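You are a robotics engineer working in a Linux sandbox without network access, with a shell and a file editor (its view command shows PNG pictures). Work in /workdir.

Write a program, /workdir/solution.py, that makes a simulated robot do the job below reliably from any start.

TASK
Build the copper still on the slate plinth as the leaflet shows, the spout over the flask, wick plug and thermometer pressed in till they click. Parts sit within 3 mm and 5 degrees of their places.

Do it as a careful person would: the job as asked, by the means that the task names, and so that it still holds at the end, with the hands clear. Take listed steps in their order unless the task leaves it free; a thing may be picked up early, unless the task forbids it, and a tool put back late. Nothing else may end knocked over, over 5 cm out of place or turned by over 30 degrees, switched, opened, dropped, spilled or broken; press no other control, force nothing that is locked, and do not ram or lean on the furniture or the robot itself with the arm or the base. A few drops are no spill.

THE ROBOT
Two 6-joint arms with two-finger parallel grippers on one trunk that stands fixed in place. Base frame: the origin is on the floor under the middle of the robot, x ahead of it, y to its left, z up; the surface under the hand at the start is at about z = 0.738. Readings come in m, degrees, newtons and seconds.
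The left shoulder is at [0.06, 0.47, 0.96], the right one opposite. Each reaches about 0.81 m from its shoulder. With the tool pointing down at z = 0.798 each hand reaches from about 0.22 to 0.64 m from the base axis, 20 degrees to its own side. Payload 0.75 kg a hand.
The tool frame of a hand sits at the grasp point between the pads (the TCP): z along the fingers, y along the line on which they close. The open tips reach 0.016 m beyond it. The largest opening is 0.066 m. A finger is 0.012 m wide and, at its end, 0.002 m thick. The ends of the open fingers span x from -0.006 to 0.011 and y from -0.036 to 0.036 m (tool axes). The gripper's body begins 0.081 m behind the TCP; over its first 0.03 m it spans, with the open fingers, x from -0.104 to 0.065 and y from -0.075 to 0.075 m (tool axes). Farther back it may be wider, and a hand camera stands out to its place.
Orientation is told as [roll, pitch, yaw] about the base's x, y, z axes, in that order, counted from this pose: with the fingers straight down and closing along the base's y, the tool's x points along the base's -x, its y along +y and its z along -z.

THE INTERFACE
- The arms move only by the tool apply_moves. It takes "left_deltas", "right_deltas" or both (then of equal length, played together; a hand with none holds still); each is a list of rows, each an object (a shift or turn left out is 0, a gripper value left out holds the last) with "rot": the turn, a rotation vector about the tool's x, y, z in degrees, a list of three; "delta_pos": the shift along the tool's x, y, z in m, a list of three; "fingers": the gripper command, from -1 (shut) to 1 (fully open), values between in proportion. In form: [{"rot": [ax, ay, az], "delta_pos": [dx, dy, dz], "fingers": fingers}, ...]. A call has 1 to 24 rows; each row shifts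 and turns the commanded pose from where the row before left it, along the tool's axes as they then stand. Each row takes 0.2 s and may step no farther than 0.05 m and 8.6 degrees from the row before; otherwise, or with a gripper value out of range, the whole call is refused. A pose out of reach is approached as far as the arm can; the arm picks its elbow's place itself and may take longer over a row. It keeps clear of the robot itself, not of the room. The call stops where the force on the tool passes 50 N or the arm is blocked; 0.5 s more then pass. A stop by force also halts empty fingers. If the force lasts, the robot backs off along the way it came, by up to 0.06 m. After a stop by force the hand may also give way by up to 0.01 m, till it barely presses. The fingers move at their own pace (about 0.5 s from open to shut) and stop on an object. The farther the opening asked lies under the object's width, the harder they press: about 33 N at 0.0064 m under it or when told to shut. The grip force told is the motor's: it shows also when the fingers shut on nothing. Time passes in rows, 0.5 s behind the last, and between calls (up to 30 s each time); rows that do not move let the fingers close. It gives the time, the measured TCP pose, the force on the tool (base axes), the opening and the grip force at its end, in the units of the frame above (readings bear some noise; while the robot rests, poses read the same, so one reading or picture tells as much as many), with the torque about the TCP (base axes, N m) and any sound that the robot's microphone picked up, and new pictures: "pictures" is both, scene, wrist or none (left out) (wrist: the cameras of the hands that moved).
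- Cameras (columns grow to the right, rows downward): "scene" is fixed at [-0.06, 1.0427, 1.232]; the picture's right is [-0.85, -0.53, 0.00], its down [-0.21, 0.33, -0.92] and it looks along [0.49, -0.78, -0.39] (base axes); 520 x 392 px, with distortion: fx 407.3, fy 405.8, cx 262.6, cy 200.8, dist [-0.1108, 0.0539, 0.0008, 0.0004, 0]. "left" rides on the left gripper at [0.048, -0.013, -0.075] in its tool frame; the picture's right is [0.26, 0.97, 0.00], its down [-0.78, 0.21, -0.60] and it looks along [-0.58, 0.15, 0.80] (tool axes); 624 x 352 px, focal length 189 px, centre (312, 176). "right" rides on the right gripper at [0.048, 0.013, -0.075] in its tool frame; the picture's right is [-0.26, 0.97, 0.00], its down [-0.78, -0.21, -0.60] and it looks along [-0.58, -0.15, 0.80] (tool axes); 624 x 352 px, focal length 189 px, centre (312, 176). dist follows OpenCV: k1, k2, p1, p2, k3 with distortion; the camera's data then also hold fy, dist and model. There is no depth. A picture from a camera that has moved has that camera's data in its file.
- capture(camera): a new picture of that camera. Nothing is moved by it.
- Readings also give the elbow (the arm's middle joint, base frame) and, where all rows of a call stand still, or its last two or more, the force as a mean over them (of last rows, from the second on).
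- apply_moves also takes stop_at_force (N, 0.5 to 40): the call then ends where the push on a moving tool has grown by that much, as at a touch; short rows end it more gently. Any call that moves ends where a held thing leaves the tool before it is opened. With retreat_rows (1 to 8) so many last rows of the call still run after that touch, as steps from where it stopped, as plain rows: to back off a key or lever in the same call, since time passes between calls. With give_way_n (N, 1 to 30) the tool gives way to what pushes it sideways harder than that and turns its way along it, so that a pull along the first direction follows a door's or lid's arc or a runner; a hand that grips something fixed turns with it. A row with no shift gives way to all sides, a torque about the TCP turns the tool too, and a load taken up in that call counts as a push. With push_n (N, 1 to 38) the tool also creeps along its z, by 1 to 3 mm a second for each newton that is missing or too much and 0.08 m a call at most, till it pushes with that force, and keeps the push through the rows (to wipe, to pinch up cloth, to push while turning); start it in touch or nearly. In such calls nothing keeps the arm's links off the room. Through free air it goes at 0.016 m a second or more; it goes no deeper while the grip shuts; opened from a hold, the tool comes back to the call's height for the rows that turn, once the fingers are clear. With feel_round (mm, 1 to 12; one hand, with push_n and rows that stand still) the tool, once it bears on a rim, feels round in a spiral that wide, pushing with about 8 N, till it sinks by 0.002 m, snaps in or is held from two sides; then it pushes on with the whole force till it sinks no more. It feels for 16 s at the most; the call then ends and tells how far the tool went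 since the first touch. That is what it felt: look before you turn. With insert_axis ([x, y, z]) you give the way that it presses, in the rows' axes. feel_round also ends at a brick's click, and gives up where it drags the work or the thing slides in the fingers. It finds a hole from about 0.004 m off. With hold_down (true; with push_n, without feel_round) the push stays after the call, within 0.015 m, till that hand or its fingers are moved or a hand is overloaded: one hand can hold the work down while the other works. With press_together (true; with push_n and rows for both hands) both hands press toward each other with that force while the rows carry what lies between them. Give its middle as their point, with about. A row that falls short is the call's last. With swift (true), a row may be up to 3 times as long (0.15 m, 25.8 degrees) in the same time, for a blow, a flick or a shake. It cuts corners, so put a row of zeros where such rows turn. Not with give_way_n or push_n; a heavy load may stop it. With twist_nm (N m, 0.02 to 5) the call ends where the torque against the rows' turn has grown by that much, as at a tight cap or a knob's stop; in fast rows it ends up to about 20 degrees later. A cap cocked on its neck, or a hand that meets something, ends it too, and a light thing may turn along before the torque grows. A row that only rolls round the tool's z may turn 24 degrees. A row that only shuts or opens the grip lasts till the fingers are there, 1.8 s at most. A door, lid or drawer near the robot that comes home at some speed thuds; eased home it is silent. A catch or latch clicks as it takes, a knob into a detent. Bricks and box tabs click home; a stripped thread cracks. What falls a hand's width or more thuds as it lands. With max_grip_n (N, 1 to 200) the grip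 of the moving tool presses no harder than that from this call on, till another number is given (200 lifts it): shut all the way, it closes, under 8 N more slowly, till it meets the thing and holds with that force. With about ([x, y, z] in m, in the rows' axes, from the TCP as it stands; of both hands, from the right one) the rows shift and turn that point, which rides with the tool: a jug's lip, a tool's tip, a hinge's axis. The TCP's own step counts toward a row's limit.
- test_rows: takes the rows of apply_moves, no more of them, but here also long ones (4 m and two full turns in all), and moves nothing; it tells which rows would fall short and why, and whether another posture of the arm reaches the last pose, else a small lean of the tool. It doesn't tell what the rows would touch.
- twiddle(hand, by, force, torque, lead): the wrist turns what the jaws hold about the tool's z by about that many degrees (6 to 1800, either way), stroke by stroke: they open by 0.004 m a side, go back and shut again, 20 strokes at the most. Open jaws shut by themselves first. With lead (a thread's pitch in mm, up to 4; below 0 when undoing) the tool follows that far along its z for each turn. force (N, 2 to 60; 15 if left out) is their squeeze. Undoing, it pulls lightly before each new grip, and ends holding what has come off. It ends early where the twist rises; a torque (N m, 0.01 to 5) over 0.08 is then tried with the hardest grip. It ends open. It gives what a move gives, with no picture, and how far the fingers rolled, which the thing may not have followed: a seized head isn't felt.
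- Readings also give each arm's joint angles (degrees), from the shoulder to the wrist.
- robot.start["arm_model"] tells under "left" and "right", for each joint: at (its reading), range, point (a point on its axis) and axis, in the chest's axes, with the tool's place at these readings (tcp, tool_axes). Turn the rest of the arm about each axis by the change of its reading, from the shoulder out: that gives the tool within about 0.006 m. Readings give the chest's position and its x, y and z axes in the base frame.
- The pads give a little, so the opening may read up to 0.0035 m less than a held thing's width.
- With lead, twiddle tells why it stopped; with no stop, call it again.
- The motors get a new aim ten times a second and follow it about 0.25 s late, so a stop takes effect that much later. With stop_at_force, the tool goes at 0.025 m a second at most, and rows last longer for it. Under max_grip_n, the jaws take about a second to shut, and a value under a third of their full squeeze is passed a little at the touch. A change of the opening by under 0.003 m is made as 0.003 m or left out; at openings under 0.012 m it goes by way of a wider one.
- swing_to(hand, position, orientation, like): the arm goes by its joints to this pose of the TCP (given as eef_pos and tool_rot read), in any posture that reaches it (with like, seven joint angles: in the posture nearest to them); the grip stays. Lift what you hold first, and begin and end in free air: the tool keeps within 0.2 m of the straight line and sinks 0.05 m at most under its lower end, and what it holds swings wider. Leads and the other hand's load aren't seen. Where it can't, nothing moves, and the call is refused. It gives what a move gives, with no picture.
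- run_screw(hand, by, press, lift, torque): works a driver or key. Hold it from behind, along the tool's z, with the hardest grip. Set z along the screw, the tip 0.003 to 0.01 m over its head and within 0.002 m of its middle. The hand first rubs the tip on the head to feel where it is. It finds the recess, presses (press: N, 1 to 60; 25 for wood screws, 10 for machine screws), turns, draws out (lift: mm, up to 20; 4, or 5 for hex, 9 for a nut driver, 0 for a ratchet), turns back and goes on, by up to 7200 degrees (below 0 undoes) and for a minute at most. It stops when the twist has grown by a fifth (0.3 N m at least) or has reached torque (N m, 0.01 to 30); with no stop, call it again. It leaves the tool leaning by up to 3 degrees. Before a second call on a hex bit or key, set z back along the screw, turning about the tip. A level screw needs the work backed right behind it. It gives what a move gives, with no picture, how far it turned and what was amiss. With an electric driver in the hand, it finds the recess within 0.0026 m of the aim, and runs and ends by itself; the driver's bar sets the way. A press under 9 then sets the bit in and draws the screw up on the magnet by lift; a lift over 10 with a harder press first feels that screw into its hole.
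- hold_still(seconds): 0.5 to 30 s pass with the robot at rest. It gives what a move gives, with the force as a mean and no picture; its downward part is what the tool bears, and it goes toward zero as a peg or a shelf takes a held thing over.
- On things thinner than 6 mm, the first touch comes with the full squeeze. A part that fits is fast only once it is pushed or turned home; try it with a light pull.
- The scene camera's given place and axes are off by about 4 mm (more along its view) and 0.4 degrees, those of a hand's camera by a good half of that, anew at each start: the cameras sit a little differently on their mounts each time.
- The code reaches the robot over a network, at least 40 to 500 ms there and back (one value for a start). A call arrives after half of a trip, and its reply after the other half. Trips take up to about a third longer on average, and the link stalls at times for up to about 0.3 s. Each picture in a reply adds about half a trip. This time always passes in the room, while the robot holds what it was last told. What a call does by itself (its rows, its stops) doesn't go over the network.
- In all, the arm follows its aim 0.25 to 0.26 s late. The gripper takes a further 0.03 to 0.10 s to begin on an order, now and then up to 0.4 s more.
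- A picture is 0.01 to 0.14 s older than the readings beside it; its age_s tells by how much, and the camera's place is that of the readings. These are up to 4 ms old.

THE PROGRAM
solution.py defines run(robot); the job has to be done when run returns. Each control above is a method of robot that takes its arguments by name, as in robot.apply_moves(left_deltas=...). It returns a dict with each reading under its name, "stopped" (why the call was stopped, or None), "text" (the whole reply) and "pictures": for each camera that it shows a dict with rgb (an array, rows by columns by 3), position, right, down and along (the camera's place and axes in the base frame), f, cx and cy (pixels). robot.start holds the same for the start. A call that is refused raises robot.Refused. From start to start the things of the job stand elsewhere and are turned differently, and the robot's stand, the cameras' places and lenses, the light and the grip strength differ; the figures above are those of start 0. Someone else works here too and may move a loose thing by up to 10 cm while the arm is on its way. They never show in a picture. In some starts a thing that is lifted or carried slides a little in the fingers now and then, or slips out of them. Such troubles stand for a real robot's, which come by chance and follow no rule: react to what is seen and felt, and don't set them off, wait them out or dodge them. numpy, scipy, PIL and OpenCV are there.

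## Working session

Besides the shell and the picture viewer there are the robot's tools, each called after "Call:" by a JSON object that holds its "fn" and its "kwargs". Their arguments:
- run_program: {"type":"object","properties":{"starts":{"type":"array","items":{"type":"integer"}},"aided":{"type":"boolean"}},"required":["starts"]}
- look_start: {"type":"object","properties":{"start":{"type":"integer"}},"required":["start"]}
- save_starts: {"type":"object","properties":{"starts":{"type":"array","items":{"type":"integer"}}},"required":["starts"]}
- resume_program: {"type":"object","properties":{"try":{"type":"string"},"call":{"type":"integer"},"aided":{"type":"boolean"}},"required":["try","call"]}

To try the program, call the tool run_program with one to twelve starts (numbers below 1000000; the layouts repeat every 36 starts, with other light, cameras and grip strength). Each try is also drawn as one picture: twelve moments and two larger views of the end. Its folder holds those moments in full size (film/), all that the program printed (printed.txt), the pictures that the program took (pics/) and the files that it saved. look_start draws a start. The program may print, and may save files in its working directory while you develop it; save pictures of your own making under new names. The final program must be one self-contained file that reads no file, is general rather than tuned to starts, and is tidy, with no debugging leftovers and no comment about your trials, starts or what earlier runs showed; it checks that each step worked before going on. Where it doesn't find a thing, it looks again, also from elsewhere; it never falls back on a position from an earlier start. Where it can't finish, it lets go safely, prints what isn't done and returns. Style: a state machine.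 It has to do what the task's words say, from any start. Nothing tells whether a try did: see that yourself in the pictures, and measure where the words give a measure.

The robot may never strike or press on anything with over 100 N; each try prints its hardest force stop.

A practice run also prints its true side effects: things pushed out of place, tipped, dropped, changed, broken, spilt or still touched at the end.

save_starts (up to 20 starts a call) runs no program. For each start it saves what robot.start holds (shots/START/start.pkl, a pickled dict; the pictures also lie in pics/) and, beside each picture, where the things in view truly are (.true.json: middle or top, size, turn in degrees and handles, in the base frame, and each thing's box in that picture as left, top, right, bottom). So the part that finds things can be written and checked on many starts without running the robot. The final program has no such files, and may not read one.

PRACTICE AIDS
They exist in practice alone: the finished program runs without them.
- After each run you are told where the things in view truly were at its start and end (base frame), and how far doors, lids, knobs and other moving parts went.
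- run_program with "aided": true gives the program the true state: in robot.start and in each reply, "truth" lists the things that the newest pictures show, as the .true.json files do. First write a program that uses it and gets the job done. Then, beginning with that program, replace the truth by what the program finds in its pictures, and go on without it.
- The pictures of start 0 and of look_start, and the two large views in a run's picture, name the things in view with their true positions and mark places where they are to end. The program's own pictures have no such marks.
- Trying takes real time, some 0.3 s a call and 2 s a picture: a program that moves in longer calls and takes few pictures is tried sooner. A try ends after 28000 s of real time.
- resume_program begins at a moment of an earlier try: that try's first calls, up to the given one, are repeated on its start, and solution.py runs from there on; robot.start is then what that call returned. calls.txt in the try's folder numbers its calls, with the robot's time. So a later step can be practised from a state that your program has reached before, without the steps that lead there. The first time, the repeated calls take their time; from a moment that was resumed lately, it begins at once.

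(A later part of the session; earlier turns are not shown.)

```bash
cd /workdir && cat src/j_*
```

```text
# ---------------------------------------------------------------- the job

# Where the left hand takes pictures of the table (x, y, lean); the right hand's places are their mirror images.
SURVEY = [(0.26, 0.44, 0), (0.40, 0.42, 0), (0.53, 0.40, 10), (0.53, 0.20, 15), (0.50, 0.03, 28), (0.38, 0.02, 12),
          (0.39, 0.20, 0), (0.27, 0.04, 6), (0.26, 0.17, 0), (0.26, 0.30, 0)]
PLAINEST_FIRST = ["plinth", "boiler", "cooler", "coil", "pillar", "dome", "column", "burner", "holder", "pipe", "sieve",
                  "stove", "flask", "thermometer", "wick"]
ATTEMPTS = 10       # with one part
TROUBLES = 15       # in the whole job


def next_try(misses):
    """The offset (mm) at which a part most likely goes into its seat, after it bore on the rim at the misses."""
    spots = np.stack(np.meshgrid(*[np.linspace(-4, 4, 21)] * 2), -1).reshape(-1, 2)
    chance = np.exp(-0.5 * (spots ** 2).sum(1) / 1.1 ** 2) + 0.01
    for miss in misses:
        chance *= 1 - 0.85 * np.exp(-0.5 * ((spots - miss) ** 2).sum(1) / 0.9 ** 2)
    return spots[np.argmax(np.exp(-0.5 * cdist(spots, spots) ** 2 / 0.9 ** 2) @ chance)]


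class Job:
    """The state machine. Each state is a method that gives the next one."""

    def __init__(self, robot):
        self.world = World(robot)
        self.step = self.leg = self.spin = self.lead = self.home = None
        self.views, self.inspected, self.anchored, self.surveys = [], [], [], 0
        self.eyes, self.misses = [], []
        self.attempts, self.troubles = dict.fromkeys(SHAPES, 0), 0

    def run(self, state):
        while state:
            try:
                state = state()
            except Trouble as trouble:
                print("trouble:", trouble)
                state = self.recover

    @property
    def part(self):
        return self.world.things[self.step.name]

    # Getting about.

    def space(self, arm, *partner_at):
        world = self.world
        return Space(world, arm, arm.opening, world.bodies(arm.load), arm.load, [world.other(arm).angles, *partner_at])

    def go(self, arm, angles):
        arm.travel(self.space(arm).route(angles))

    def park(self, arm):
        if np.abs(arm.angles - REST).max() > 8:
            self.go(arm, REST)

    def go_to_any(self, space, choices):
        """Takes the arm to the first of the joint angles to which there is a way; False if there is none."""
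        for q in islice(choices, 12):
            try:
                route = space.route(q)
            except Trouble:
                continue
            space.arm.travel(route)
            return True
        return False

    def watch(self, space, point, slant, others):
        """Takes the arm to where its camera shows the point; False if there is no such place."""
        screens = [b for b in space.bodies if b.shape.distance(apply(inv(b.T), point[None]), 1.0)[0] > 0.035]

        def shows(eye):
            aside = unit(np.cross(UP, point - eye)) * 0.015
            return (not hidden(eye, point + np.array([-aside, 0 * aside, aside]), screens).any() and
                    (cdist(np.linspace(eye, point, 20)[:17], space.partner[:, :3]) - space.partner[:, 3]).min() > 0.004)

        return self.go_to_any(space, (q for q, eye in islice(viewpoints(space, point, slant, others), 150) if shows(eye)))

    # The states that find things.

    def begin(self):
        """Measures the cameras' mounts and takes the arms to rest."""
        for arm in self.world.arms:
            arm.grip(WIDEST)
            measured = self.world.measure_mount(arm)
            self.park(arm)
            if not measured:
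                self.world.measure_mount(arm)
        return self.survey

    def survey(self):
        """Takes pictures from all over the table; after a search in vain, with the hands turned another way."""
        world, swivel = self.world, (15, 80, -50)[self.surveys % 3]
        self.views, self.inspected, self.surveys = [], [], self.surveys + 1
        for arm, side in zip(world.arms, (1, -1)):
            self.park(world.other(arm))
            arm.grip(WIDEST)
            for x, y, lean in SURVEY:
                spot, space = np.array([x, side * y, world.floor + 0.225]), self.space(arm)
                away = heading(spot - arm.shoulder)
                T = pose(spot, rot(2, away) @ rot(1, 180 - lean) @ rot(2, away + side * swivel))
                choices = arm.solve_near(np.array([shifted(T, rise * UP) for rise in (0, 0.06, 0.12)]), REST)
                if self.go_to_any(space, (q for q in choices if np.isfinite(q).all() and space.gaps(q[None]).min() >= FAR)):
                    self.views.append(world.picture(arm))
            self.park(arm)
        return self.calibrate

    def calibrate(self):
        """Ties each arm to the plinth, which tells how far it is off its readings."""
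        world = self.world
        for arm in world.arms[::-1] * 2:
            views = [view for view in self.views if view.arm is arm]
            if arm not in self.anchored:
                arm.hue = table_hue(views, world.floor)
            for view in views:
                judge_colours(view, world.floor)
            if arm not in self.anchored and anchor(world, views):
                self.anchored.append(arm)
        return self.review if len(self.anchored) == 2 else self.survey if self.surveys < 6 else self.finish

    def review(self):
        """Forgets the things that the pictures don't show where they were, unless they are built in."""
        doubted = self.world.review(self.views)
        built = [thing for thing in self.world.things.values() if thing.built and thing.known and thing not in doubted]
        for thing in doubted:
            thing.known = thing.built and any(np.linalg.norm((other.T - thing.T)[:2, 3]) < 0.006 and
                                              (ORDER[other.name] > ORDER[thing.name] or thing.shape.radius < 0.035)
                                              for other in built)
        return self.search

    def homes(self, thing):
        """The poses that a thing has when it sits in another, each with that other."""
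        things = self.world.things
        homes = [(seat_pose(self.world, step), things[step.base]) for step in STEPS
                 if step.name == thing.name and self.attempts[step.name]]
        if thing.name == "pipe":
            homes.append((things["holder"].T @ PIPE_IN_HOLDER, things["holder"]))
        return [(T, base) for T, base in homes if base.known]

    def was_inspected(self, body):
        return any(np.linalg.norm(body.middle - spot) < 0.025 for spot in self.inspected)

    def locate(self, finder, thing):
        """Takes in where the thing is, if the views show that for sure; else gives the finds worth a closer look."""
        world, leads = self.world, []
        for T, base in self.homes(thing):
            body = thing.body.at(T)
            views = nearest(self.views, body)
            found = world.stray(body, views) or body
            if support(found, views, world.bodies(thing)) > (0.33 if found is body else 0.4):
                world.put(thing, found.T, scatter(1, 0.7), base)
                return []
            leads.append(Find(1.0, body, 0.2))
        rests, finds = resting_poses(thing.name), []
        for ways in (rests,) if thing.shape.radius < 0.025 else (rests[:1], rests[1:] * (self.surveys > 1 or thing.moved)):
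            finds = sorted(finds + finder.finds(thing, ways), key=lambda find: -find.merit)
            for find in finds:
                close = self.was_inspected(find.body)
                if close:
                    find.body, find.support = orient(world, find.body, ways or rests[:1], nearest(self.views, find.body))
                rivals = [other.merit for other in finds if np.linalg.norm(other.body.middle - find.body.middle) > 0.02]
                plain = upright(find.body.T) and thing.name != "wick" and find.merit > 1.3 * max(rivals, default=0)
                if (close or plain) and (find.support > 0.41 or find.merit > (0.175 if close else 0.215)):
                    world.put(thing, find.body.T, scatter(3, 0.1, 0.2, 3) if upright(find.body.T) else scatter(2, 3, 0.7, 6))
                    thing.built = False
                    return []
        return [find for find in leads + finds if find.merit > 0.07 and not self.was_inspected(find.body)]

    def search(self):
        """Looks in the pictures for all things whose place is not known."""
        world, leads = self.world, []
        missing = [world.things[name] for name in PLAINEST_FIRST if not world.things[name].known]
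        finder = Finder(world, self.views)
        for thing in missing:
            leads += self.locate(finder, thing)
        if any(thing.known for thing in missing):
            world.review(self.views)
            return self.search
        world.ground = Ground(finder)
        if leads and len(self.inspected) < 5:
            self.lead = max(leads, key=lambda find: find.merit * find.body.shape.radius ** 0.3).body
            return self.inspect
        self.views = []
        return self.choose

    def inspect(self):
        """Takes close pictures of a place where a thing may be."""
        world, spot, eyes = self.world, self.lead.middle, []
        arm = min(world.arms, key=lambda each: np.linalg.norm(each.shoulder - spot))
        self.inspected.append(spot)
        self.park(world.other(arm))
        space = self.space(arm)
        space.floor += max(thing.shape.high[2] for thing in world.things.values() if not thing.known)
        while len(eyes) < 3 and self.watch(space, spot, 62, eyes):
            self.views.append(world.look(arm)[0])
            judge_colours(self.views[-1], world.floor)
            eyes.append(arm.camera.T[:3, 3])
        return self.search

    # The states that build.

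    def choose(self):
        """Picks the next step of the leaflet and plans the next move for it."""
        world, things, self.leg = self.world, self.world.things, None
        self.step = next((step for step in STEPS if not (things[step.name].built and things[step.name].known)), None)
        if self.step is None or self.attempts[self.step.name] >= ATTEMPTS or self.troubles >= TROUBLES:
            return self.finish
        if not (self.part.known and things["plinth"].known):
            return self.survey if self.surveys < 4 else self.finish
        self.leg = self.preparation() or plan(world, self.step)
        self.step, self.surveys = self.leg.step, 0
        self.attempts[self.step.name] += 1
        return self.approach

    def preparation(self):
        """A move that has to come before the step: the empty plinth comes nearer, or a part goes out of the way."""
        world = self.world
        if ORDER[self.step.name] == 0 and self.attempts["plinth"] < 3:
            leg = plan_tow(world, world.table.T @ self.home if self.home is not None else world.things["plinth"].T)
            if leg:
                return leg
        for later in in_the_way(world, self.step):
            if self.attempts[later.name] < 3:
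                with suppress(Trouble):
                    return plan(world, later, aside=True)
        return None

    def see_part(self, arm, slack=None):
        """Looks at the part, which may have moved within the slack."""
        if not self.world.look(arm, {self.part: slack})[1].get(self.part):
            raise Trouble(f"the {self.part.name} is not where it was")

    def misplacement(self):
        """How far the part is off its seat: aside and in height (mm), and by lean or turn (degrees)."""
        T, seat = self.part.T, seat_pose(self.world, self.step)
        off = (T - seat)[:3, 3] / MM
        return math.hypot(*off[:2]), abs(off[2]), max(angle_between(T[:3, k], seat[:3, k]) for k in (2, 0)[:1 + self.step.keyed])

    def approach(self):
        """Goes over the part and sees that it is still there."""
        world, part, arm = self.world, self.part, self.leg.arm
        self.park(world.other(arm))
        arm.grip(open_for(self.step))
        planned, self.eyes = part.body.middle, [arm]
        self.go(arm, arm.reach(shifted(part.T @ self.leg.grip, pick_rise(self.step) * UP), self.leg.pick))
        self.see_part(arm, scatter(8, 1, 0.3, 10))
        if np.linalg.norm(part.body.middle - planned) > 0.008:
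            return self.choose
        return self.tow if part.name == "plinth" else self.grasp

    def shut(self):
        arm = self.leg.arm
        arm.grip(0.0)
        if not -5.5 < arm.opening / MM - self.step.width < 2.5:
            raise Trouble(f"the fingers missed the {self.step.name}")

    def tow(self):
        """Takes the plinth by a ring and slides it nearer."""
        world, step, plinth, arm = self.world, self.step, self.part, self.leg.arm
        self.home = plinth.local if self.home is None else self.home
        arm.line(shifted(plinth.T @ self.leg.grip, 0.008 * UP))
        self.see_part(arm)
        arm.settle(shifted(plinth.T @ self.leg.grip, 0.004 * UP), pad_point(step), 1.0)
        arm.sink(pad_point(step), 0.012)
        arm.relax()
        self.shut()
        hold = inv(plinth.T) @ arm.T
        arm.line(world.table.T @ self.leg.goal @ hold, pace=0.15, learn=False)
        arm.relax()
        T = arm.T @ inv(hold)
        arm.grip(open_for(step))
        world.put(plinth, pose(np.r_[T[:2, 3], world.floor], rot(2, heading(T[:3, 0]))), scatter(5, 0.02, 0.1, 6))
        arm.line(shifted(arm.T, 0.04 * UP), pace=0.3)
        self.see_part(arm, scatter(12, 0, 0, 10))
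        return self.choose

    def grasp(self):
        """Brings the open fingers down round the part and shuts them."""
        world, step, part, arm = self.world, self.step, self.part, self.leg.arm
        pad, near = pad_point(step), (pick_rise(step) - 0.016) * UP
        arm.line(shifted(part.T @ self.leg.grip, near))
        self.see_part(arm)
        arm.settle(shifted(part.T @ self.leg.grip, near), pad, 0.8, 2.0, 1.2)
        part.moved = True
        arm.line(shifted(part.T @ self.leg.grip, 0.002 * UP), pace=0.3)
        arm.settle(part.T @ self.leg.grip, pad, 1.0, 0.9, 1.0)
        self.shut()
        world.take(arm, part, pad)
        for each in world.arms:
            each.snaps = 0
        return self.lift

    def lift(self):
        """Lifts the part and sees how it sits in the fingers."""
        arm, rise = self.leg.arm, seat_rise if self.misplacement()[0] < 10 else pick_rise
        arm.line(shifted(arm.T, rise(self.step) * UP))
        self.world.look(arm)
        return self.carry

    def target(self):
        leg = self.leg
        return seat_pose(self.world, self.step) if leg.final else leg.onto.T @ leg.goal

    def goal(self, gap=0.0, aside=(0, 0)):
        """The tool's pose that holds the part so many mm over and beside its target."""
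        return shifted(self.target() @ self.spin @ inv(self.part.local), np.r_[aside, gap] * MM)

    def carry(self):
        """Takes the part over its target."""
        world, step, leg, arm = self.world, self.step, self.leg, self.leg.arm
        rise = pick_rise(step) if leg.onto is world.table else seat_rise(step)
        self.spin, leg.place = plan_carry(world, step, arm, self.target(), rise)
        self.go(arm, arm.reach(self.goal(rise / MM), leg.place))
        world.look(arm)
        return self.set_down if leg.onto is world.table else self.align

    def foot(self):
        """The point of the held part that has to meet its seat, in the tool frame."""
        return apply(self.part.local, [0, 0, 0.042 if self.step.name == "pipe" else 0])

    def offset(self):
        """Where the foot of the held part is, from its goal (mm)."""
        arm = self.leg.arm
        return -arm.miss(self.goal(), apply(arm.T, self.foot()))[:3] / MM

    def look_with_all(self):
        for eye in self.eyes:
            self.world.look(eye)

    def align(self):
        """Brings the part down close to its seat, with both cameras on it."""
        world, step, arm = self.world, self.step, self.leg.arm
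        helper = world.other(arm)
        rim = apply(self.goal(step.depth + 3), self.foot())
        self.eyes, self.misses = [arm], []
        helper.grip(WIDEST)
        if self.watch(self.space(helper, self.leg.place), rim, 25, [arm.camera.T[:3, 3]]):
            self.eyes.append(helper)
            world.look(helper)
        for gap in [step.depth + step.over + 9] + [step.depth + 9] * (step.over > 10):
            arm.line(self.goal(gap), pace=0.3)
            arm.settle(self.goal(gap), self.foot(), 1.2, 2.5)
            self.look_with_all()
        return self.insert

    def hover(self, gap, level, aside, across, **options):
        """Holds the part at that gap so that the shoulder alone will take it to aside at that level (all mm)."""
        arm = self.leg.arm
        slope = arm.slope(self.foot())
        arm.settle(self.goal(gap, aside + slope * (gap - level)), self.foot(), across, 1.6,
                   0.35 if self.step.name == "pipe" else 0.8, slope, **options)

    def sink_to(self, gap):
        return self.leg.arm.sink(self.foot(), (self.offset()[2] - gap) * MM)

    def insert(self):
        """Lines the part up just over its seat and takes it past the rim."""
        step, arm = self.step, self.leg.arm
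        aside = next_try(self.misses)
        arm.line(self.goal(step.depth + 7, aside + 7 * arm.slope(self.foot())), pace=0.2)
        arm.follow([arm.angles + [0, 0.3, 0, 0, 0, 0]], pace=0.2)
        self.look_with_all()
        self.hover(step.depth + 4, step.depth, aside, 0.45)
        if self.sink_to(-5 if step.clicks else step.depth - 3) and step.clicks:
            return self.press
        return self.lower if self.offset()[2] < step.depth - 3 else self.retry

    def retry(self):
        """The part bore on the rim: lifts it for a try a little to the side."""
        step = self.step
        self.misses.append(self.offset()[:2])
        self.leg.arm.line(self.goal(max(self.offset()[2], step.depth) + 9), pace=0.3)
        if len(self.misses) > 9:
            raise Trouble(f"the {step.name} does not go in")
        self.look_with_all()
        return self.insert

    def lower(self):
        """Lowers the part in its seat, using its play to keep the whole build true to the leaflet."""
        world, step, arm = self.world, self.step, self.leg.arm

        def aside():
            off = (drawn_place(world, step) - self.target())[:2, 3] / MM * self.leg.final
            return off * min(1.0, 1.1 / (np.linalg.norm(off) + 1e-9))

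        while self.offset()[2] > 7:
            gap = self.offset()[2]
            arm.line(self.goal(max(gap - 9, 3.5), aside()), pace=0.15, learn=False)
            if self.offset()[2] > gap - 1.5 and self.sink_to(gap - 3):
                return self.retry
        self.look_with_all()
        arm.settle(self.goal(1.3, aside()), self.foot(), 0.35, 1.0, 0.7, tries=9, learn=False)
        self.sink_to(2.2)
        return self.release if self.offset()[2] < min(0.55 * step.depth, 5) else self.retry

    def snapped(self):
        return any(arm.snaps for arm in self.world.arms)

    def bear_down(self, arm, point, most):
        """Presses harder and harder at a point (in the tool frame), till the plug has clicked and sits flat; tells each force."""
        anchor, after = arm.T, 0
        for _ in range(20):
            if arm.bearing() > (27 if after > 3 else 42 if after else most) or np.linalg.norm((arm.T - anchor)[:2, 3]) > 0.006:
                break
            arm.push(3.5, apply(arm.T, point), anchor)
            after += self.snapped()
            yield arm.bearing()

    def press(self):
        """Presses the held plug down till it clicks, or as far as the grip lets it go."""
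        step, arm = self.step, self.leg.arm
        on_rim = max(self.offset()[2] - 0.8, step.depth - 2.5)
        for force in self.bear_down(arm, self.foot(), 33):
            if force > 10 and self.offset()[2] > on_rim and not self.snapped() or self.offset()[2] < -4:
                break
        if not self.snapped():
            arm.relax()
            self.world.loosen(self.part, scatter(1, 1.5))
            self.look_with_all()
            if self.offset()[2] > step.depth - 2.5:
                return self.retry
        return self.release

    def push_home(self):
        """Presses a plug that has not clicked yet from above, with the finger tips."""
        world, step, part = self.world, self.step, self.part
        self.attempts[step.name] += 1
        arm, q = plan_push(world, step)
        R = forward(arm.shoulder, q)[:3, :3]
        tip = FINGER_TIP[0] + (FINGER_TIP[1] - FINGER_TIP[0]) * ramp(R[2, 0], 0.12, -0.12)

        def over(gap):
            return pose(apply(part.T, step.head * MM * UP) + gap * MM * UP - R @ tip, R)

        self.park(world.other(arm))
        self.go(arm, arm.reach(over(25), q))
        self.see_part(arm)
        arm.grip(PUSHING_OPENING)
        arm.line(over(12), pace=0.3)
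        arm.settle(over(11), tip, 0.7, 2.0, 1.5)
        arm.line(over(3), pace=0.2)
        arm.settle(over(2.5), tip, 0.8, 1.5, 1.5, learn=False)
        arm.sink(tip, 0.012)
        list(self.bear_down(arm, tip, 40))
        arm.relax()
        arm.line(over(25), pace=0.3)
        arm.grip(open_for(step))
        world.loosen(part, scatter(0.2, 0.2, 2.5))
        self.eyes = [arm]
        return self.check

    def set_down(self):
        """Puts the part on the table, to grip it anew."""
        arm = self.leg.arm
        arm.line(self.goal(7), pace=0.3)
        self.hover(4.5, 0, np.zeros(2), 2.0)
        if not self.sink_to(-8):
            raise Trouble(f"nothing bears the {self.step.name}")
        self.eyes = [arm]
        return self.release

    def release(self):
        """Lets go and draws the fingers up."""
        world, step, part, arm = self.world, self.step, self.part, self.leg.arm
        arm.relax()
        arm.grip(open_for(step))
        world.leave(arm, self.leg.onto)
        world.loosen(part, scatter(0.6, 1.5, 2.0, 0.5))
        if self.leg.final:
            seat = seat_pose(world, step)
            square = pose(seat[:3, 3], turn_between(part.T[:3, 2], seat[:3, 2]) @ part.T[:3, :3])
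            world.tie(part, part.parent, square, seat[:3, 3], scatter(0.2, 0.4, 2.5, 100) if step.clicks else scatter(1.2, 0.1, 0.2, 100))
        arm.line(shifted(arm.T, pick_rise(step) * UP), pace=0.3)
        return self.check

    def check(self):
        """Sees that the part sits as it should."""
        world, step, part = self.world, self.step, self.part
        looks = [world.look(eye) for eye in self.eyes]
        moved = world.stray(part.body, [view for view, _ in looks])
        if moved:
            world.put(part, moved.T, scatter(1.5, 1.5), part.parent)
            looks = [world.look(eye) for eye in self.eyes]
        if not any(seen.get(part) for _, seen in looks) and not self.snapped():
            raise Trouble(f"the {part.name} has not stayed where it was put")
        aside, height, lean = self.misplacement()
        if step.clicks and (self.snapped() or aside < 2.8 and height < step.depth - 1.5 and lean < 12):
            part.built = self.snapped()
            return self.push_home if not part.built and self.attempts[step.name] < ATTEMPTS else self.choose
        off = np.linalg.norm((part.T - drawn_place(world, step))[:2, 3]) / MM
        part.built = not step.clicks and max(aside, height) < 2.8 and lean < 3.5 and not (self.attempts[step.name] < 3 and off > 2.2)
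        return self.choose

    # The states after a mishap, and the last one.

    def recover(self):
        """Frees the hands, to look where things are now."""
        world, self.troubles = self.world, self.troubles + 1
        if self.leg:
            arm, part = self.leg.arm, self.part
            if arm.load and arm.opening > 1.5 * MM and self.troubles < TROUBLES + 5:
                return self.put_aside
            if arm.load:
                world.leave(arm, world.table)
            with suppress(Trouble):
                arm.grip(max(arm.opening, open_for(self.step)))
                self.park(arm)
            part.known, self.leg = False, None
        return self.survey if self.troubles < TROUBLES and self.surveys < 3 else self.finish

    def put_aside(self):
        """Chooses a free spot for the held part, to begin with it afresh."""
        world, step, leg = self.world, self.step, self.leg
        for rest, onto in rests(world, step):
            with suppress(Trouble):
                plan_carry(world, step, leg.arm, rest, pick_rise(step))
                leg.goal, leg.onto = inv(onto.T) @ rest, onto
                break
        self.park(world.other(leg.arm))
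        return self.carry

    def finish(self):
        """Takes the hands clear and tells what is left undone."""
        for arm in self.world.arms * 2:
            with suppress(Trouble):
                self.park(arm)
        things = self.world.things
        missing = [step.name for step in STEPS if not (things[step.name].built and things[step.name].known)]
        print("Not in place: " + ", ".join(missing) if missing else "The still is built.")
        return None


def run(robot):
    job = Job(robot)
    job.run(job.begin)
```

```bash
cd /workdir && cat src/g_*
```

```text
# ---------------------------------------------------------------- what is known of the room

MOUNT = {hand: pose([0.0478, side * 0.0125, -0.0747], Rotation.from_matrix(np.array(
    [[-side * 0.2558, 0.9667, 0], [-0.7757, -side * 0.2052, -0.5968], [-0.577, -side * 0.1528, 0.8023]]).T).as_matrix())
    for hand, side in (("left", -1), ("right", 1))}
POSTURE_ERROR = np.array([0.15, 0.25, 0.25, 0.3, 0.3, 0.3])
ARM_ERROR = np.r_[1.2, 1.2, 1.2, 3, 3, 3, POSTURE_ERROR, [4 * MM] * 3]
BALL = unit(np.array([(x, y, z) for x in (-1, 0, 1) for y in (-1, 0, 1) for z in (-1, 0, 1) if x or y or z]))


class FingerEdges(Shape):
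    """The outline of the open fingers, by which a camera's place on its hand is measured."""

    def __init__(self):
        lines = [(FINGER_TIP[0], FINGER_TIP[1], 0.1, 0.9, 6), (FINGER_TIP[3], FINGER_HEEL[3], 0.03, 0.8, 40),
                 (FINGER_TIP[0], FINGER_HEEL[0], 0.03, 0.7, 40)]
        points = np.vstack([a + np.linspace(s0, s1, n)[:, None] * (b - a) for a, b, s0, s1, n in lines])
        runs = np.vstack([np.tile(unit(b - a), (n, 1)) for a, b, _, _, n in lines])
        runs = np.vstack([runs, runs * [1, -1, 1]])
        self.creases = np.hstack([np.vstack(both_fingers(points, WIDEST)), runs, runs])
        self.solids = self.back = ()
        self.middle, self.radius = np.zeros(3), 0.0


class Thing:
    """A pose that hangs on a parent (an arm, another thing or nothing), with six entries in the world's covariance."""

    def __init__(self, name, parent, local, index):
        self.name, self.parent, self.local, self.index = name, parent, local, slice(index, index + 6)
        self.shape = SHAPES.get(name)
        self.known = False          # its place is known
        self.moved = False          # a hand has been at it
        self.built = False          # it sits where the leaflet shows it

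    @property
    def T(self):
        return self.parent.T @ self.local if self.parent else self.local

    @property
    def body(self):
        return Body(self.name, self.shape, self.T)

    def own_jacobian(self, pivot):
        T = self.T
        R = T[:3, :3]
        return np.block([[R, np.cross(R.T, pivot - T[:3, 3]).T], [0 * R, R]])

    def jacobian(self, pivot):
        J = self.parent.jacobian(pivot) if self.parent else np.zeros((6, STATES))
        J[:, self.index] = self.own_jacobian(pivot)
        return J

    def correct(self, change):
        self.local = self.local @ pose(change[:3], turn(change[3:]))


class World:
    """One Kalman filter over the arms' errors, the cameras' mounts, the table and all things on it."""

    def __init__(self, robot):
        self.robot, self.P = robot, np.zeros((STATES, STATES))
        self.arms = [Arm(robot, "left", 0), Arm(robot, "right", 15)]
        indices = iter(range(30, STATES, 6))
        self.table = Thing("table", None, pose([0.45, 0, 0.74]), next(indices))
        self.P[self.table.index, self.table.index] = scatter(0, 0, height=10)
        self.things = {name: Thing(name, self.table, np.eye(4), next(indices)) for name in SHAPES}
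        for arm in self.arms:
            self.P[arm.index, arm.index] = np.diag(ARM_ERROR) ** 2
            arm.camera = Thing("camera", arm, MOUNT[arm.hand], next(indices))
            self.P[arm.camera.index, arm.camera.index] = scatter(1.4, 0.25, height=3)
        self.ground = None
        self.frames = [*self.arms, *[arm.camera for arm in self.arms], self.table, *self.things.values()]

    @property
    def floor(self):
        return self.table.T[2, 3]

    def other(self, arm):
        return self.arms[arm is self.arms[0]]

    def bodies(self, *without):
        return [t.body for t in self.things.values() if t.known and t not in without]

    # The filter.

    def update(self, H, S, step, after=0.0):
        """Takes in that the quantities H x, of covariance S, were found at step with the covariance after."""
        K = np.linalg.solve(S, H @ self.P).T
        self.P -= K @ (S - after) @ K.T
        self.P = (self.P + self.P.T) / 2
        change = K @ step
        for frame in self.frames:
            frame.correct(change[frame.index])

    def loosen(self, thing, S):
        """The thing may have moved: adds a covariance, told in base axes about its middle."""
        back = np.linalg.inv(thing.own_jacobian(thing.body.middle))
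        self.P[thing.index, thing.index] += back @ S @ back.T

    def drift(self, arm, least=0.0):
        """The part of the arm's errors that goes with its posture changes as it moves."""
        keep = math.exp(-np.sum((arm.q - arm.settled_at) ** 2) / 35 ** 2 - least)
        arm.settled_at, i = arm.q.copy(), slice(arm.index.start + 6, arm.index.start + 12)
        self.P[i] *= keep
        self.P[:, i] *= keep
        self.P[i, i] += np.diag(POSTURE_ERROR ** 2) * (1 - keep ** 2)
        arm.correct(np.r_[np.zeros(6), arm.errors[6:12] * (keep - 1), np.zeros(3)])

    def hang(self, thing, parent):
        """From now on the thing moves with that parent."""
        T = thing.T
        old = thing.jacobian(T[:3, 3]) - parent.jacobian(T[:3, 3])
        A = np.eye(STATES)
        A[thing.index] = np.linalg.solve(thing.own_jacobian(T[:3, 3]), old)
        self.P = A @ self.P @ A.T
        thing.parent, thing.local = parent, inv(parent.T) @ T

    def put(self, thing, T, S, parent=None):
        """Forgets where the thing was: it is at T, within the covariance S, on the parent or the table."""
        thing.parent = parent or self.table
        thing.local, thing.known = inv(thing.parent.T) @ T, True
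        self.P[thing.index] = self.P[:, thing.index] = 0
        self.loosen(thing, S)

    def tie(self, thing, frame, T, pivot, noise):
        """Takes in that the thing is at T, which moves with the frame, within the noise (about the pivot)."""
        H = thing.jacobian(pivot) - frame.jacobian(pivot)
        carried = T @ inv(thing.T)
        self.update(H, H @ self.P @ H.T + noise, np.r_[apply(carried, pivot) - pivot, rotvec(carried)])

    def doubt(self, thing, frame, pivot):
        """The covariance of a thing's pose as seen from a frame."""
        H = thing.jacobian(pivot) - frame.jacobian(pivot)
        return H @ self.P @ H.T

    # Pictures.

    def picture(self, arm):
        """A new picture, with the hands masked out."""
        for each in self.arms:
            self.drift(each)
        other = self.other(arm)
        balls = [middle + radius * BALL for middle, radius in zip(*other.body_balls(other.angles))]
        view = View(self.robot.capture(camera=arm.hand)["pictures"][arm.hand], arm.camera.T,
                    arm.fingers() + other.fingers() + balls)
        view.arm, view.q = arm, arm.q
        return view

    @contextmanager
    def recall(self, view):
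        """Lets the arm stand, in thought, where it took the view."""
        arm, now = view.arm, view.arm.q
        arm.q = view.q
        self.drift(arm)
        view.camera = arm.camera.T
        yield arm
        view.camera, arm.q = arm.camera.T, now
        self.drift(arm)

    def measure_mount(self, arm):
        """Finds the camera's place on the hand from the open fingers in its picture."""
        view = View(self.robot.capture(camera=arm.hand)["pictures"][arm.hand], arm.camera.T)
        H = arm.jacobian(arm.T[:3, 3]) - arm.camera.jacobian(arm.T[:3, 3])
        S = H @ self.P @ H.T + scatter(0.2, 0.05)
        match = fit(view, Body("fingers", FingerEdges(), arm.T), S)
        if match and match.support > 0.5:
            self.update(H, S, match.step, match.covariance)
            return True
        return False

    def match(self, view, thing, slack=None):
        """Fits one thing to the view and takes in the result; slack is a covariance by which it may have moved.

        Gives True if it is there, False if it isn't and None if the view can't tell."""
        arm, body = view.arm, thing.body
        view.camera = arm.camera.T
        others, sight = self.bodies(thing), body.middle - view.camera[:3, 3]
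        distance, edges = np.linalg.norm(sight), Edges(view, body, others)
        H = thing.jacobian(body.middle) - arm.camera.jacobian(body.middle)
        S = H @ self.P @ H.T + scatter(0.2 + 1.2 * distance, 0.02 / body.shape.radius,
                                       0.3 + distance * (2 + 0.2 / body.shape.radius), axis=sight / distance)
        match = fit(view, body, S, others, edges)
        if match and slack is not None and match.merit < (arm.load_merit - 0.12 if thing is arm.load else 0.7):
            moved = fit(view, body, S + slack, others, edges)
            if moved and moved.merit > max(match.merit + 0.1, 0.35):
                match, S = moved, S + slack
                self.loosen(thing, slack)
        if match is None or match.merit < 0.27:
            return False if match and match.count > 50 else None
        self.update(H, S, match.step, match.covariance)
        if thing is arm.load:
            arm.load_merit = match.merit
        return True

    def absorb(self, view, slack):
        """Fits all known things to the view; gives what it told of each."""
        shown = [(len(Edges(view, t.body, self.bodies(t), cell=4)), t) for t in self.things.values() if t.known]
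        seen = {thing: self.match(view, thing, slack.get(thing))
                for count, thing in sorted(shown, key=lambda pair: -pair[0]) if count >= 12}
        view.camera = view.arm.camera.T
        return seen

    def look(self, arm, slack=None):
        """Takes a picture and fits all known things to it; gives the view and what it told of each."""
        view, slack = self.picture(arm), dict(slack or {})
        if arm.load:
            self.loosen(arm.load, scatter(0.2, 0.08, 0.05, 0.3, axis=arm.T[:3, 1]))
            slack[arm.load] = scatter(3, 1, 0.2, 6, axis=arm.T[:3, 1])
        return view, self.absorb(view, slack)

    def review(self, views):
        """Fits all known things to earlier views afresh; gives those that the views speak against."""
        for arm in self.arms:
            self.P[arm.index, arm.index] += np.diag(0.2 * ARM_ERROR) ** 2
        votes = {thing: 0 for thing in self.things.values() if thing.known}
        for thing in votes:
            self.loosen(thing, scatter(2, 0, 0, 1) if thing.parent is self.table else scatter(0.5, 0.2))
        for view in views:
            with self.recall(view):
                for thing, there in self.absorb(view, {}).items():
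                    votes[thing] += {True: 1, False: -1, None: 0}[there]
        return [thing for thing in votes if votes[thing] < 0]

    def stray(self, body, views):
        """The body at a pose nearby that the views bear out clearly better, if there is one."""
        others = self.bodies(self.things[body.name])

        def merit(candidate):
            return sum(m.merit for m in (fit(view, candidate, scatter(0.7, 0.5), others) for view in views) if m)

        matches = [fit(view, body.at(shifted(body.T, rise * UP)), scatter(4, 6), others) for view in views for rise in (0, 0.01)]
        best = max((match.body for match in matches if match), key=merit, default=body)
        return best if merit(best) > merit(body) + 0.09 * len(views) else None

    # Taking and leaving things.

    def take(self, arm, thing, pad):
        """The fingers have shut on the thing: it lies square between the pads at that point and rides along."""
        self.drift(arm, 0.03)
        self.hang(thing, arm)
        arm.load, arm.load_merit, thing.built, across = thing, 0.55, False, arm.T[:3, 1]
        self.loosen(thing, scatter(0.4, 1.5, 2.0, 0.7, axis=across))
        T = thing.T
        axis, pad = T[:3, 2], apply(arm.T, pad)
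        point = T[:3, 3] + axis * ((pad - T[:3, 3]) @ axis)
        squared = turn_between(axis, axis - across * (axis @ across))
        T = nudged(T, np.r_[across * ((pad - point) @ across), rotvec(squared)], point)
        noise = scatter(100, 0, 0.3, axis=across) + scatter(0, 100, 0, 0.5, axis=unit(np.cross(across, axis)))
        self.tie(thing, arm, T, point, noise)

    def leave(self, arm, parent):
        """The fingers have opened: the load stays on the parent."""
        self.drift(arm, 0.03)
        self.hang(arm.load, parent)
        arm.load = None
```

```bash
cd /workdir && cat src/h_*
```

```text
# ---------------------------------------------------------------- keeping clear

PLATFORM = np.array([(-1.0, -1.0, 0.0), (0.175, 1.0, 0.84)])
FAR = 0.03
PUSHING_OPENING = 0.011


class Space:
    """What one arm, with its fingers so far open, has to keep clear of."""

    def __init__(self, world, arm, opening, bodies, load=None, partner_at=()):
        self.arm, self.bodies, self.floor, self.ground = arm, bodies, world.floor, world.ground
        self.points = np.vstack(both_fingers(FINGER_POINTS, opening))
        if load:
            points = load.shape.points
            self.points = np.vstack([self.points, apply(inv(arm.T) @ load.T, points[::1 + len(points) // 90])])
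        partner, self.partner = world.other(arm), np.zeros((0, 4))
        fingers = np.vstack(both_fingers(np.array([(3, 4, 4), (0, 10, -22), (0, 15, -55)]) * MM, partner.opening))
        for q in partner_at:
            self.partner = np.vstack([self.partner, np.column_stack(partner.body_balls(q)),
                                      np.c_[apply(forward(partner.shoulder, q), fingers), [0.016, 0.022, 0.03] * 2]])

    def gaps(self, q):
        """For each row of joint angles the distance to each obstacle, up to FAR."""
        T = forward(self.arm.shoulder, q)
        middles, radii = self.arm.body_balls(q)
        points = np.concatenate([self.points @ np.swapaxes(T[:, :3, :3], 1, 2) + T[:, None, :3, 3], middles], 1)
        radii = np.r_[np.zeros(len(self.points)), radii + 4 * MM] * np.ones((len(q), 1))
        columns = [points[..., 2] - self.floor - radii, box_distance(points, *PLATFORM) - radii]
        flat, radii = points.reshape(-1, 3), radii.ravel()
        if self.ground:
            columns.append(self.ground.distance(flat) - radii)
        if len(self.partner):
            columns.append((cdist(flat, self.partner[:, :3]) - self.partner[:, 3]).min(1) - radii - 0.012)
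        spans = cdist(flat, np.reshape([body.middle for body in self.bodies], (-1, 3))) - radii[:, None]
        for body, span in zip(self.bodies, spans.T):
            gap = np.full(len(flat), FAR)
            k = np.flatnonzero(span < body.shape.radius + FAR)
            gap[k] = body.shape.distance(apply(inv(body.T), flat[k]), radii[k] + FAR) - radii[k]
            columns.append(gap)
        return np.minimum(np.stack([c.reshape(len(q), -1).min(1) for c in columns], 1), FAR)

    def route(self, goal):
        """Joint angles to pass, in straight joint moves, from where the arm stands to the goal."""
        arm, ends = self.arm, np.array([self.arm.angles, goal])
        poses, end_gaps = forward(arm.shoulder, ends), self.gaps(ends)
        nodes = list(ends)
        for q, T in zip(ends, poses):
            back = unit((arm.shoulder - T[:3, 3]) * [1, 1, 0])
            moves = [(4, 0), (8, 0), (13, 0), (19, 0), (26, 0), (5, 5), (10, 5), (17, 8), (25, 10), (3, 12), (12, 16)]
            nodes += list(arm.solve_near(np.array([shifted(T, (a * UP + b * back) / 100) for a, b in moves]), q))
            for wrist in (ends[0, 3:], ends[1, 3:], (0, 45, ends[0, 5]), (0, 45, ends[1, 5])):
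                nodes += [np.r_[q[0], -25, 105, wrist], np.r_[q[0], -20, 70, wrist]]
        nodes = np.array([q for q in nodes if np.isfinite(q).all()])

        def clear(qs):
            T = forward(arm.shoulder, qs)
            away = cdist(T[:, :3, 3], poses[:, :3, 3]) + 0.001 * np.abs(qs[:, None, 3:] - ends[:, 3:]).max(2)
            need = np.minimum((np.minimum(0.7 * end_gaps, end_gaps - MM) + 0.15 * away[..., None]).min(1), 0.022)
            return (self.gaps(qs) >= need).all(1)

        nodes = nodes[np.r_[True, True, clear(nodes[2:])]]
        spans = np.abs(nodes[:, None] - nodes) * [1.0, 1.0, 0.7, 0.35, 0.35, 0.25]
        costs, tested = np.linalg.norm(spans, axis=2) + 8.0, set()
        costs += 60.0 * (nodes[:, None, 4] * nodes[:, 4] < 0) * (1 + 2 * (np.minimum(
            *np.meshgrid(*[forward(arm.shoulder, nodes)[:, 2, 3]] * 2)) < self.floor + 0.25))
        while True:
            lengths, before = dijkstra(costs, indices=1, return_predecessors=True)
            if not np.isfinite(lengths[0]):
                raise Trouble(f"the {arm.hand} arm finds no free way")
            path = [0]
            while path[-1] != 1:
                path.append(before[path[-1]])
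            for i, j in zip(path, path[1:]):
                if (i, j) not in tested:
                    tested.add((i, j))
                    if not clear(np.linspace(nodes[i], nodes[j], 4 + int(spans[i, j].sum() / 1.5))[1:-1]).all():
                        costs[i, j] = costs[j, i] = np.inf
                        break
            else:
                return nodes[path[1:]]


def strain(arm, q):
    """The cost of joint angles near their limits, a stretched elbow or a straight wrist."""
    q = q - arm.bias
    room = np.minimum(q - Q_LOW, Q_HIGH - q) / [15, 12, 22, 25, 12, 20]
    room = np.concatenate([room, (np.abs(q[..., 4:5]) - 7) / 25], -1)
    return np.where((room > 0).all(-1), (2.5 * np.maximum(1 - room, 0) ** 2).sum(-1), np.inf)


# ---------------------------------------------------------------- choosing grips and ways

PITCHES = np.array([-100, -88, -76, -66, -56, -45, -30, -15, 0, 12, 24, 36, 46, 55, 63, 70, 77, 84, 92, 100, 115, 130])
TURNS = np.r_[0:360:15, 7, 22, 158, 173, 187, 202, 338, 353]


def grips(step):
    """Tool poses in the part's frame, by pitch about the line of the pads and turn about the part's axis."""
    R = rot(2, TURNS)[None] @ rot(1, 180 - PITCHES)[:, None]
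    G = np.zeros(R.shape[:2] + (4, 4))
    G[..., :3, :3], G[..., 3, 3] = R, 1.0
    G[..., :3, 3] = (step.band * UP - R @ pad_point(step) / MM) * MM
    return G


def pad_point(step):
    """Where the part's axis passes between the pads, in the tool frame."""
    return np.array([3.6 - 0.07 * step.reach, 0, 16 - step.reach]) * MM


def open_for(step):
    return min(WIDEST, (step.width + step.play) * MM)


def levelled(step, T, arm):
    """The same pose of a round part, told with its y axis level and, if it stands, across the arm."""
    if step.keyed:
        return T
    level = np.cross(UP, T[:3, 2] if abs(T[2, 2]) < 0.97 else T[:3, 3] - arm.shoulder)
    return T @ pose(rotation=rot(2, heading(T[:3, :3].T @ level) - 90))


def rate(space, tools, rise):
    """Cost and joint angles (for both ways of the wrist) of tool poses that are reached from above."""
    arm = space.arm
    qs = [arm.solve(tools + np.outer([0, 0, s * rise, 0], [0, 0, 0, 1])) for s in (0, 0.35, 1)]
    lean = np.degrees(np.arccos(np.clip(-tools[..., 2, 2], -1, 1)))
    cost = strain(arm, qs[0]) + 0.5 * strain(arm, qs[2]) + (lean[..., None] / 55) ** 2
    cost[~(np.abs(qs[2] - qs[0]).max(-1) < 40)] = np.inf
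    for q, least in zip(qs, (1.0 * MM, 1.0 * MM, 6 * MM)):
        k = np.isfinite(cost)
        if k.any():
            gaps = space.gaps(q[k])
            crowding = (1.2 * np.maximum(1 - gaps / 0.016, 0) ** 3).sum(1)
            cost[k] += np.where(gaps.min(1) > least, crowding, np.inf)
    return cost, qs[0]


@dataclass
class Leg:
    """One move of a part by one arm."""
    step: Step
    arm: Arm
    cost: float = np.inf
    grip: np.ndarray = None         # the tool's pose in the part's frame
    pick: np.ndarray = None         # joint angles at the pick
    place: np.ndarray = None        # and at the goal
    onto: Thing = None              # what the part is put on
    goal: np.ndarray = None         # its pose on that, unless it goes to its seat

    @property
    def final(self):
        return self.goal is None


def pick_rise(step):
    return (SHAPES[step.name].high[2] / MM - step.band + step.reach + 22) * MM


def seat_rise(step):
    return max((step.depth + step.over + 26) * MM, pick_rise(step))


def pair(step, arm, picks, places):
    """The best pick and place that share a grip."""
    (c0, q0), (c1, q1) = picks, places
    best = Leg(step, arm)
    for p in range(len(PITCHES)):
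        a, b = np.argwhere(np.isfinite(c0[p])), np.argwhere(np.isfinite(c1[p]))
        if len(a) and len(b):
            qa, qb = q0[p][tuple(a.T)], q1[p][tuple(b.T)]
            cost = c0[p][tuple(a.T)][:, None] + 1.3 * c1[p][tuple(b.T)] + 1.5 * (a[:, 1:] != b[:, 1]) + step.risk
            cost += cdist(qa[:, 3:], qb[:, 3:], "cityblock") / 250 + np.abs(qa[:, 3:] - REST[3:]).sum(1)[:, None] / 400
            if step.keyed:
                cost[a[:, :1] != b[:, 0]] = np.inf
            i, j = np.unravel_index(np.argmin(cost), cost.shape)
            if cost[i, j] < best.cost:
                best = Leg(step, arm, cost[i, j], grips(step)[p, a[i, 0]], qa[i], qb[j])
    return best


def room(world, points, *without):
    """How far the table is free round each point, but for some things."""
    taken = np.vstack([apply(b.T, b.shape.points[::3]) for b in world.bodies(*without)])
    return np.minimum(cKDTree(taken[:, :2]).query(points[:, :2])[0], world.ground.room_at(points))


def free_spots(world, step, count=7):
    """Places on the table, within reach of both arms, where the part can be put down."""
    thing = world.things[step.name]
    spots = np.stack(np.meshgrid(np.arange(0.23, 0.62, 0.015), np.arange(-0.33, 0.34, 0.015), [world.floor]), -1).reshape(-1, 3)
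    free = room(world, spots, thing) - thing.shape.high[1]
    reach = np.max([np.linalg.norm((spots - arm.shoulder)[:, :2], axis=1) for arm in world.arms], axis=0)
    merit = np.where(free > 0.018, np.minimum(free, max(0.05, thing.shape.radius)) - 0.3 * reach, -np.inf)
    chosen = []
    while len(chosen) < count and np.isfinite(merit.max()):
        chosen.append(spots[np.argmax(merit)])
        merit[np.linalg.norm(spots - chosen[-1], axis=1) < 0.055] = -np.inf
    return chosen


def rests(world, step):
    """Poses in which the part stays put on its way, each with what it then rests on."""
    shape, holder, ways = SHAPES[step.name], world.things["holder"], [np.eye(4)]
    if step.name == "pipe":
        ways = resting_poses("pipe")[1:]
        for R in rot(2, np.arange(60, 301, 30)) if holder.known else ():
            T = holder.T @ PIPE_IN_HOLDER @ pose(rotation=R)
            if room(world, apply(T, shape.points[::5]), holder, world.things["pipe"]).min() > 0.018:
                yield T, holder
    if step.clicks:
        ways += [pose([0, 0, step.width * MM / 2], rot(2, a) @ rot(1, 90)) @ at(z=-step.band) for a in range(0, 360, 90)]
    if step.keyed:
        ways = [pose(rotation=rot(2, a)) @ way for way in ways for a in range(0, 360, 60)]
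    for T in (shifted(way, spot) for spot in free_spots(world, step) for way in ways):
        if not step.keyed or room(world, apply(T, shape.points[::5]), world.things[step.name]).min() > 0.018:
            yield T, world.table


def seat_pose(world, step):
    """Where the part is to sit, on the parts as they stand."""
    things = world.things
    T = pose((things[step.base].T @ step.seat)[:3, 3], things["plinth"].T[:3, :3])
    if step.name == "pipe":
        span = apply(things["coil"].T, [0, 0, 0.094]) - T[:3, 3]
        T[:3, :3] = rot(2, heading(span))
        T[:3, 3] += T[:3, 0] * (np.linalg.norm(span[:2]) - PIPE_SPAN * MM) / 2
    return T


def drawn_place(world, step):
    """Where the leaflet has the part, on the plinth as it stands."""
    below = next((other for other in STEPS if other.name == step.base), None)
    return (drawn_place(world, below) if below else world.things["plinth"].T) @ step.seat


def options(world, step, T, rise, others):
    """For each arm the costs and joint angles of all grips on the part at that pose, among the other bodies."""
    bodies = others + [world.things[step.name].body.at(T)]
    return [rate(Space(world, arm, open_for(step), bodies), levelled(step, T, arm) @ grips(step), rise) for arm in world.arms]


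def foreseen(world, step, done):
    """The bodies round the step's part as they will stand when some other steps are done."""
    places = {other.name: drawn_place(world, other) for other in done if not world.things[other.name].built}
    return [body.at(places.get(body.name, body.T)) for body in world.bodies(world.things[step.name])]


def plan(world, step, aside=False):
    """The next leg of a part's way to its seat: straight there, or aside to a spot where it is gripped anew."""
    thing, kinds = world.things[step.name], (step, step.sparing())
    now, then = world.bodies(thing), foreseen(world, step, STEPS[:ORDER[step.name]])
    seat = drawn_place(world, step) if aside else seat_pose(world, step)

    def rated(T, rise, others):
        return [options(world, kind, T, rise(kind), others) for kind in kinds]

    def best(picks, places):
        return min((pair(kind, arm, a, b) for kind, *both in zip(kinds, picks, places)
                    for arm, a, b in zip(world.arms, *both)), key=lambda each: each.cost)

    picks, seats = rated(thing.T, pick_rise, now), rated(seat, seat_rise, then)
    legs = [] if aside else [replace(best(picks, seats), onto=world.things[step.base])]
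    if aside or legs[0].cost > 6:
        for rest, onto in rests(world, step):
            there = rated(rest, pick_rise, now)
            leg, onward = best(picks, there), best(rated(rest, pick_rise, then) if aside else there, seats)
            legs.append(replace(leg, cost=0.55 * leg.cost + onward.cost + 1.5, onto=onto, goal=inv(onto.T) @ rest))
    leg = min(legs, key=lambda each: each.cost, default=None)
    if leg is None or not np.isfinite(leg.cost):
        raise Trouble(f"no grip takes the {step.name} to its place")
    leg.grip = inv(thing.T) @ levelled(step, thing.T, leg.arm) @ leg.grip
    return leg


def in_the_way(world, step):
    """Later steps whose parts have to go aside now: they hem in this step's part, or the growing still will hem them in."""
    def pick_cost(each, others):
        kind = each.sparing()
        return min(20.0, *(cost.min() for cost, _ in options(world, kind, world.things[kind.name].T, pick_rise(kind), others)))

    part = world.things[step.name]
    cost = pick_cost(step, world.bodies(part))
    for later in STEPS[ORDER[step.name] + 1:]:
        thing = world.things[later.name]
        if thing.known and not thing.built:
            if cost > 9 and pick_cost(step, world.bodies(part, thing)) < cost - 6:
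                yield later
            elif (pick_cost(later, foreseen(world, later, STEPS[:ORDER[later.name]])) > 9 and
                  pick_cost(later, foreseen(world, later, [step])) > pick_cost(later, world.bodies(thing)) + 1):
                yield later


def plan_tow(world, home):
    """The leg that brings the plinth's rings into better reach, if that is worth it; it stays near its home pose."""
    plinth, rings = world.things["plinth"], np.array([tow.seat[:3, 3] for tow in TOWS])
    outline = plinth.shape.solids[0].creases[::5, :3]

    def hardship(T):
        reach = cdist(apply(T, rings)[:, :2], [arm.shoulder[:2] for arm in world.arms]).min(1)
        return np.sum((np.maximum(reach - [0.62, 0.63, 0.64], 0) / 0.02) ** 2)

    goals = [nudged(home, np.r_[shift, 0, 0, 0, math.radians(spin)], home[:3, 3])
             for shift in 0.042 * np.vstack([disc(9), rot(2, np.arange(0, 360, 12))[:, 0, :2]]) for spin in np.linspace(-25, 25, 11)]
    picks = [(tow, arm, rate(Space(world, arm, open_for(tow), world.bodies()), plinth.T @ tow.seat @ grips(tow), pick_rise(tow)))
             for tow in TOWS for arm in world.arms]
    least = np.minimum(room(world, apply(plinth.T, outline), plinth) - 0.002, 0.012)
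    for goal in sorted((T for T in goals if hardship(T) < hardship(plinth.T) - 10), key=hardship):
        swept = np.linspace(apply(plinth.T, outline), apply(goal, outline), 4)[1:]
        if (room(world, swept.reshape(-1, 3), plinth).reshape(3, -1) > least).all():
            legs = []
            for tow, arm, rated in picks:
                space = Space(world, arm, open_for(tow), world.bodies(plinth))
                leg = pair(tow, arm, rated, rate(space, goal @ tow.seat @ grips(tow), pick_rise(tow)))
                if np.isfinite(leg.cost) and np.abs(leg.place - leg.pick).max() < 60:
                    legs.append(replace(leg, grip=tow.seat @ leg.grip, onto=world.table, goal=inv(world.table.T) @ goal))
            if legs:
                return min(legs, key=lambda each: each.cost)
    return None


def plan_carry(world, step, arm, goal, rise):
    """The turn about its axis with which the held part is best put at the goal, and the joint angles there."""
    thing = arm.load
    hold, across = inv(thing.local), (inv(goal) @ levelled(step, goal, arm))[:3, 1]
    spins = [0.0] if step.keyed else np.arange(0, 360, 7.5) + heading(across) - heading(hold[:3, 1])
    spins = np.array([pose(rotation=rot(2, a)) for a in spins])
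    space = Space(world, arm, open_for(step), world.bodies(thing))
    cost, q = rate(space, goal @ spins @ hold, rise)
    cost = cost + np.abs(q - arm.angles)[..., 3:].sum(-1) / 300 + 1.2 * (q[..., 4] * arm.angles[4] < 0)
    i, j = np.unravel_index(np.argmin(np.nan_to_num(cost, nan=np.inf)), cost.shape)
    if not np.isfinite(cost[i, j]):
        raise Trouble(f"the {step.name} can't be set down as it is held")
    return spins[i], q[i, j]


def plan_push(world, step):
    """The arm and the joint angles with which the finger tips best press on a plug's head."""
    tools = seat_pose(world, step) @ grips(replace(step, band=step.head + step.depth, reach=0))
    rated = [(arm, *rate(Space(world, arm, PUSHING_OPENING, world.bodies(world.things[step.name])), tools, 0.03))
             for arm in world.arms]
    arm, cost, q = min(rated, key=lambda each: each[1].min())
    if not np.isfinite(cost.min()):
        raise Trouble(f"no hand can press on the {step.name}")
    return arm, q.reshape(-1, 6)[cost.argmin()]


def viewpoints(space, point, slant, others):
    """Joint angles and places from which an arm's camera sees a point, best first.

    It should look down by about slant, and another way than from the other places."""
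    arm = space.arm
    d, high, around, roll = (a.ravel() for a in np.meshgrid(
        [0.15, 0.18, 0.22, 0.27, 0.33, 0.4, 0.48], [10, 22, 35, 50, 65, 78], np.arange(0, 360, 18), [0, -35, 35, 90, -90, 140, 220]))
    R = rot(2, around) @ rot(1, 90 + high) @ rot(2, 90 + roll)
    cameras = np.tile(np.eye(4), (len(d), 1, 1))
    cameras[:, :3, :3], cameras[:, :3, 3] = R @ rot(0, -20), point - d[:, None] * R[:, :, 2]
    q = arm.solve(cameras @ inv(arm.camera.local))
    cost = d / 0.07 + ((high - slant) / 30) ** 2
    for eye in others:
        alike = R[:, :, 2] @ unit(point - eye)
        cost += 1.2 * (R[:, :2, 2] @ unit((point - eye)[:2])) ** 2 + 3.0 * ramp(alike, 0.8, 1.0)
    cost = cost[:, None] + strain(arm, q) + np.abs(q[..., 3:] - REST[3:]).sum(-1) / 150 + 2.0 * (q[..., 4] < 0)
    order = np.argsort(np.nan_to_num(cost, nan=np.inf).ravel())[:np.isfinite(cost).sum()]
    for start in range(0, min(len(order), 800), 80):
        batch = order[start:start + 80]
        for k in batch[space.gaps(q.reshape(-1, 6)[batch]).min(1) > 0.024]:
            yield q.reshape(-1, 6)[k], cameras[k // 2, :3, 3]
```

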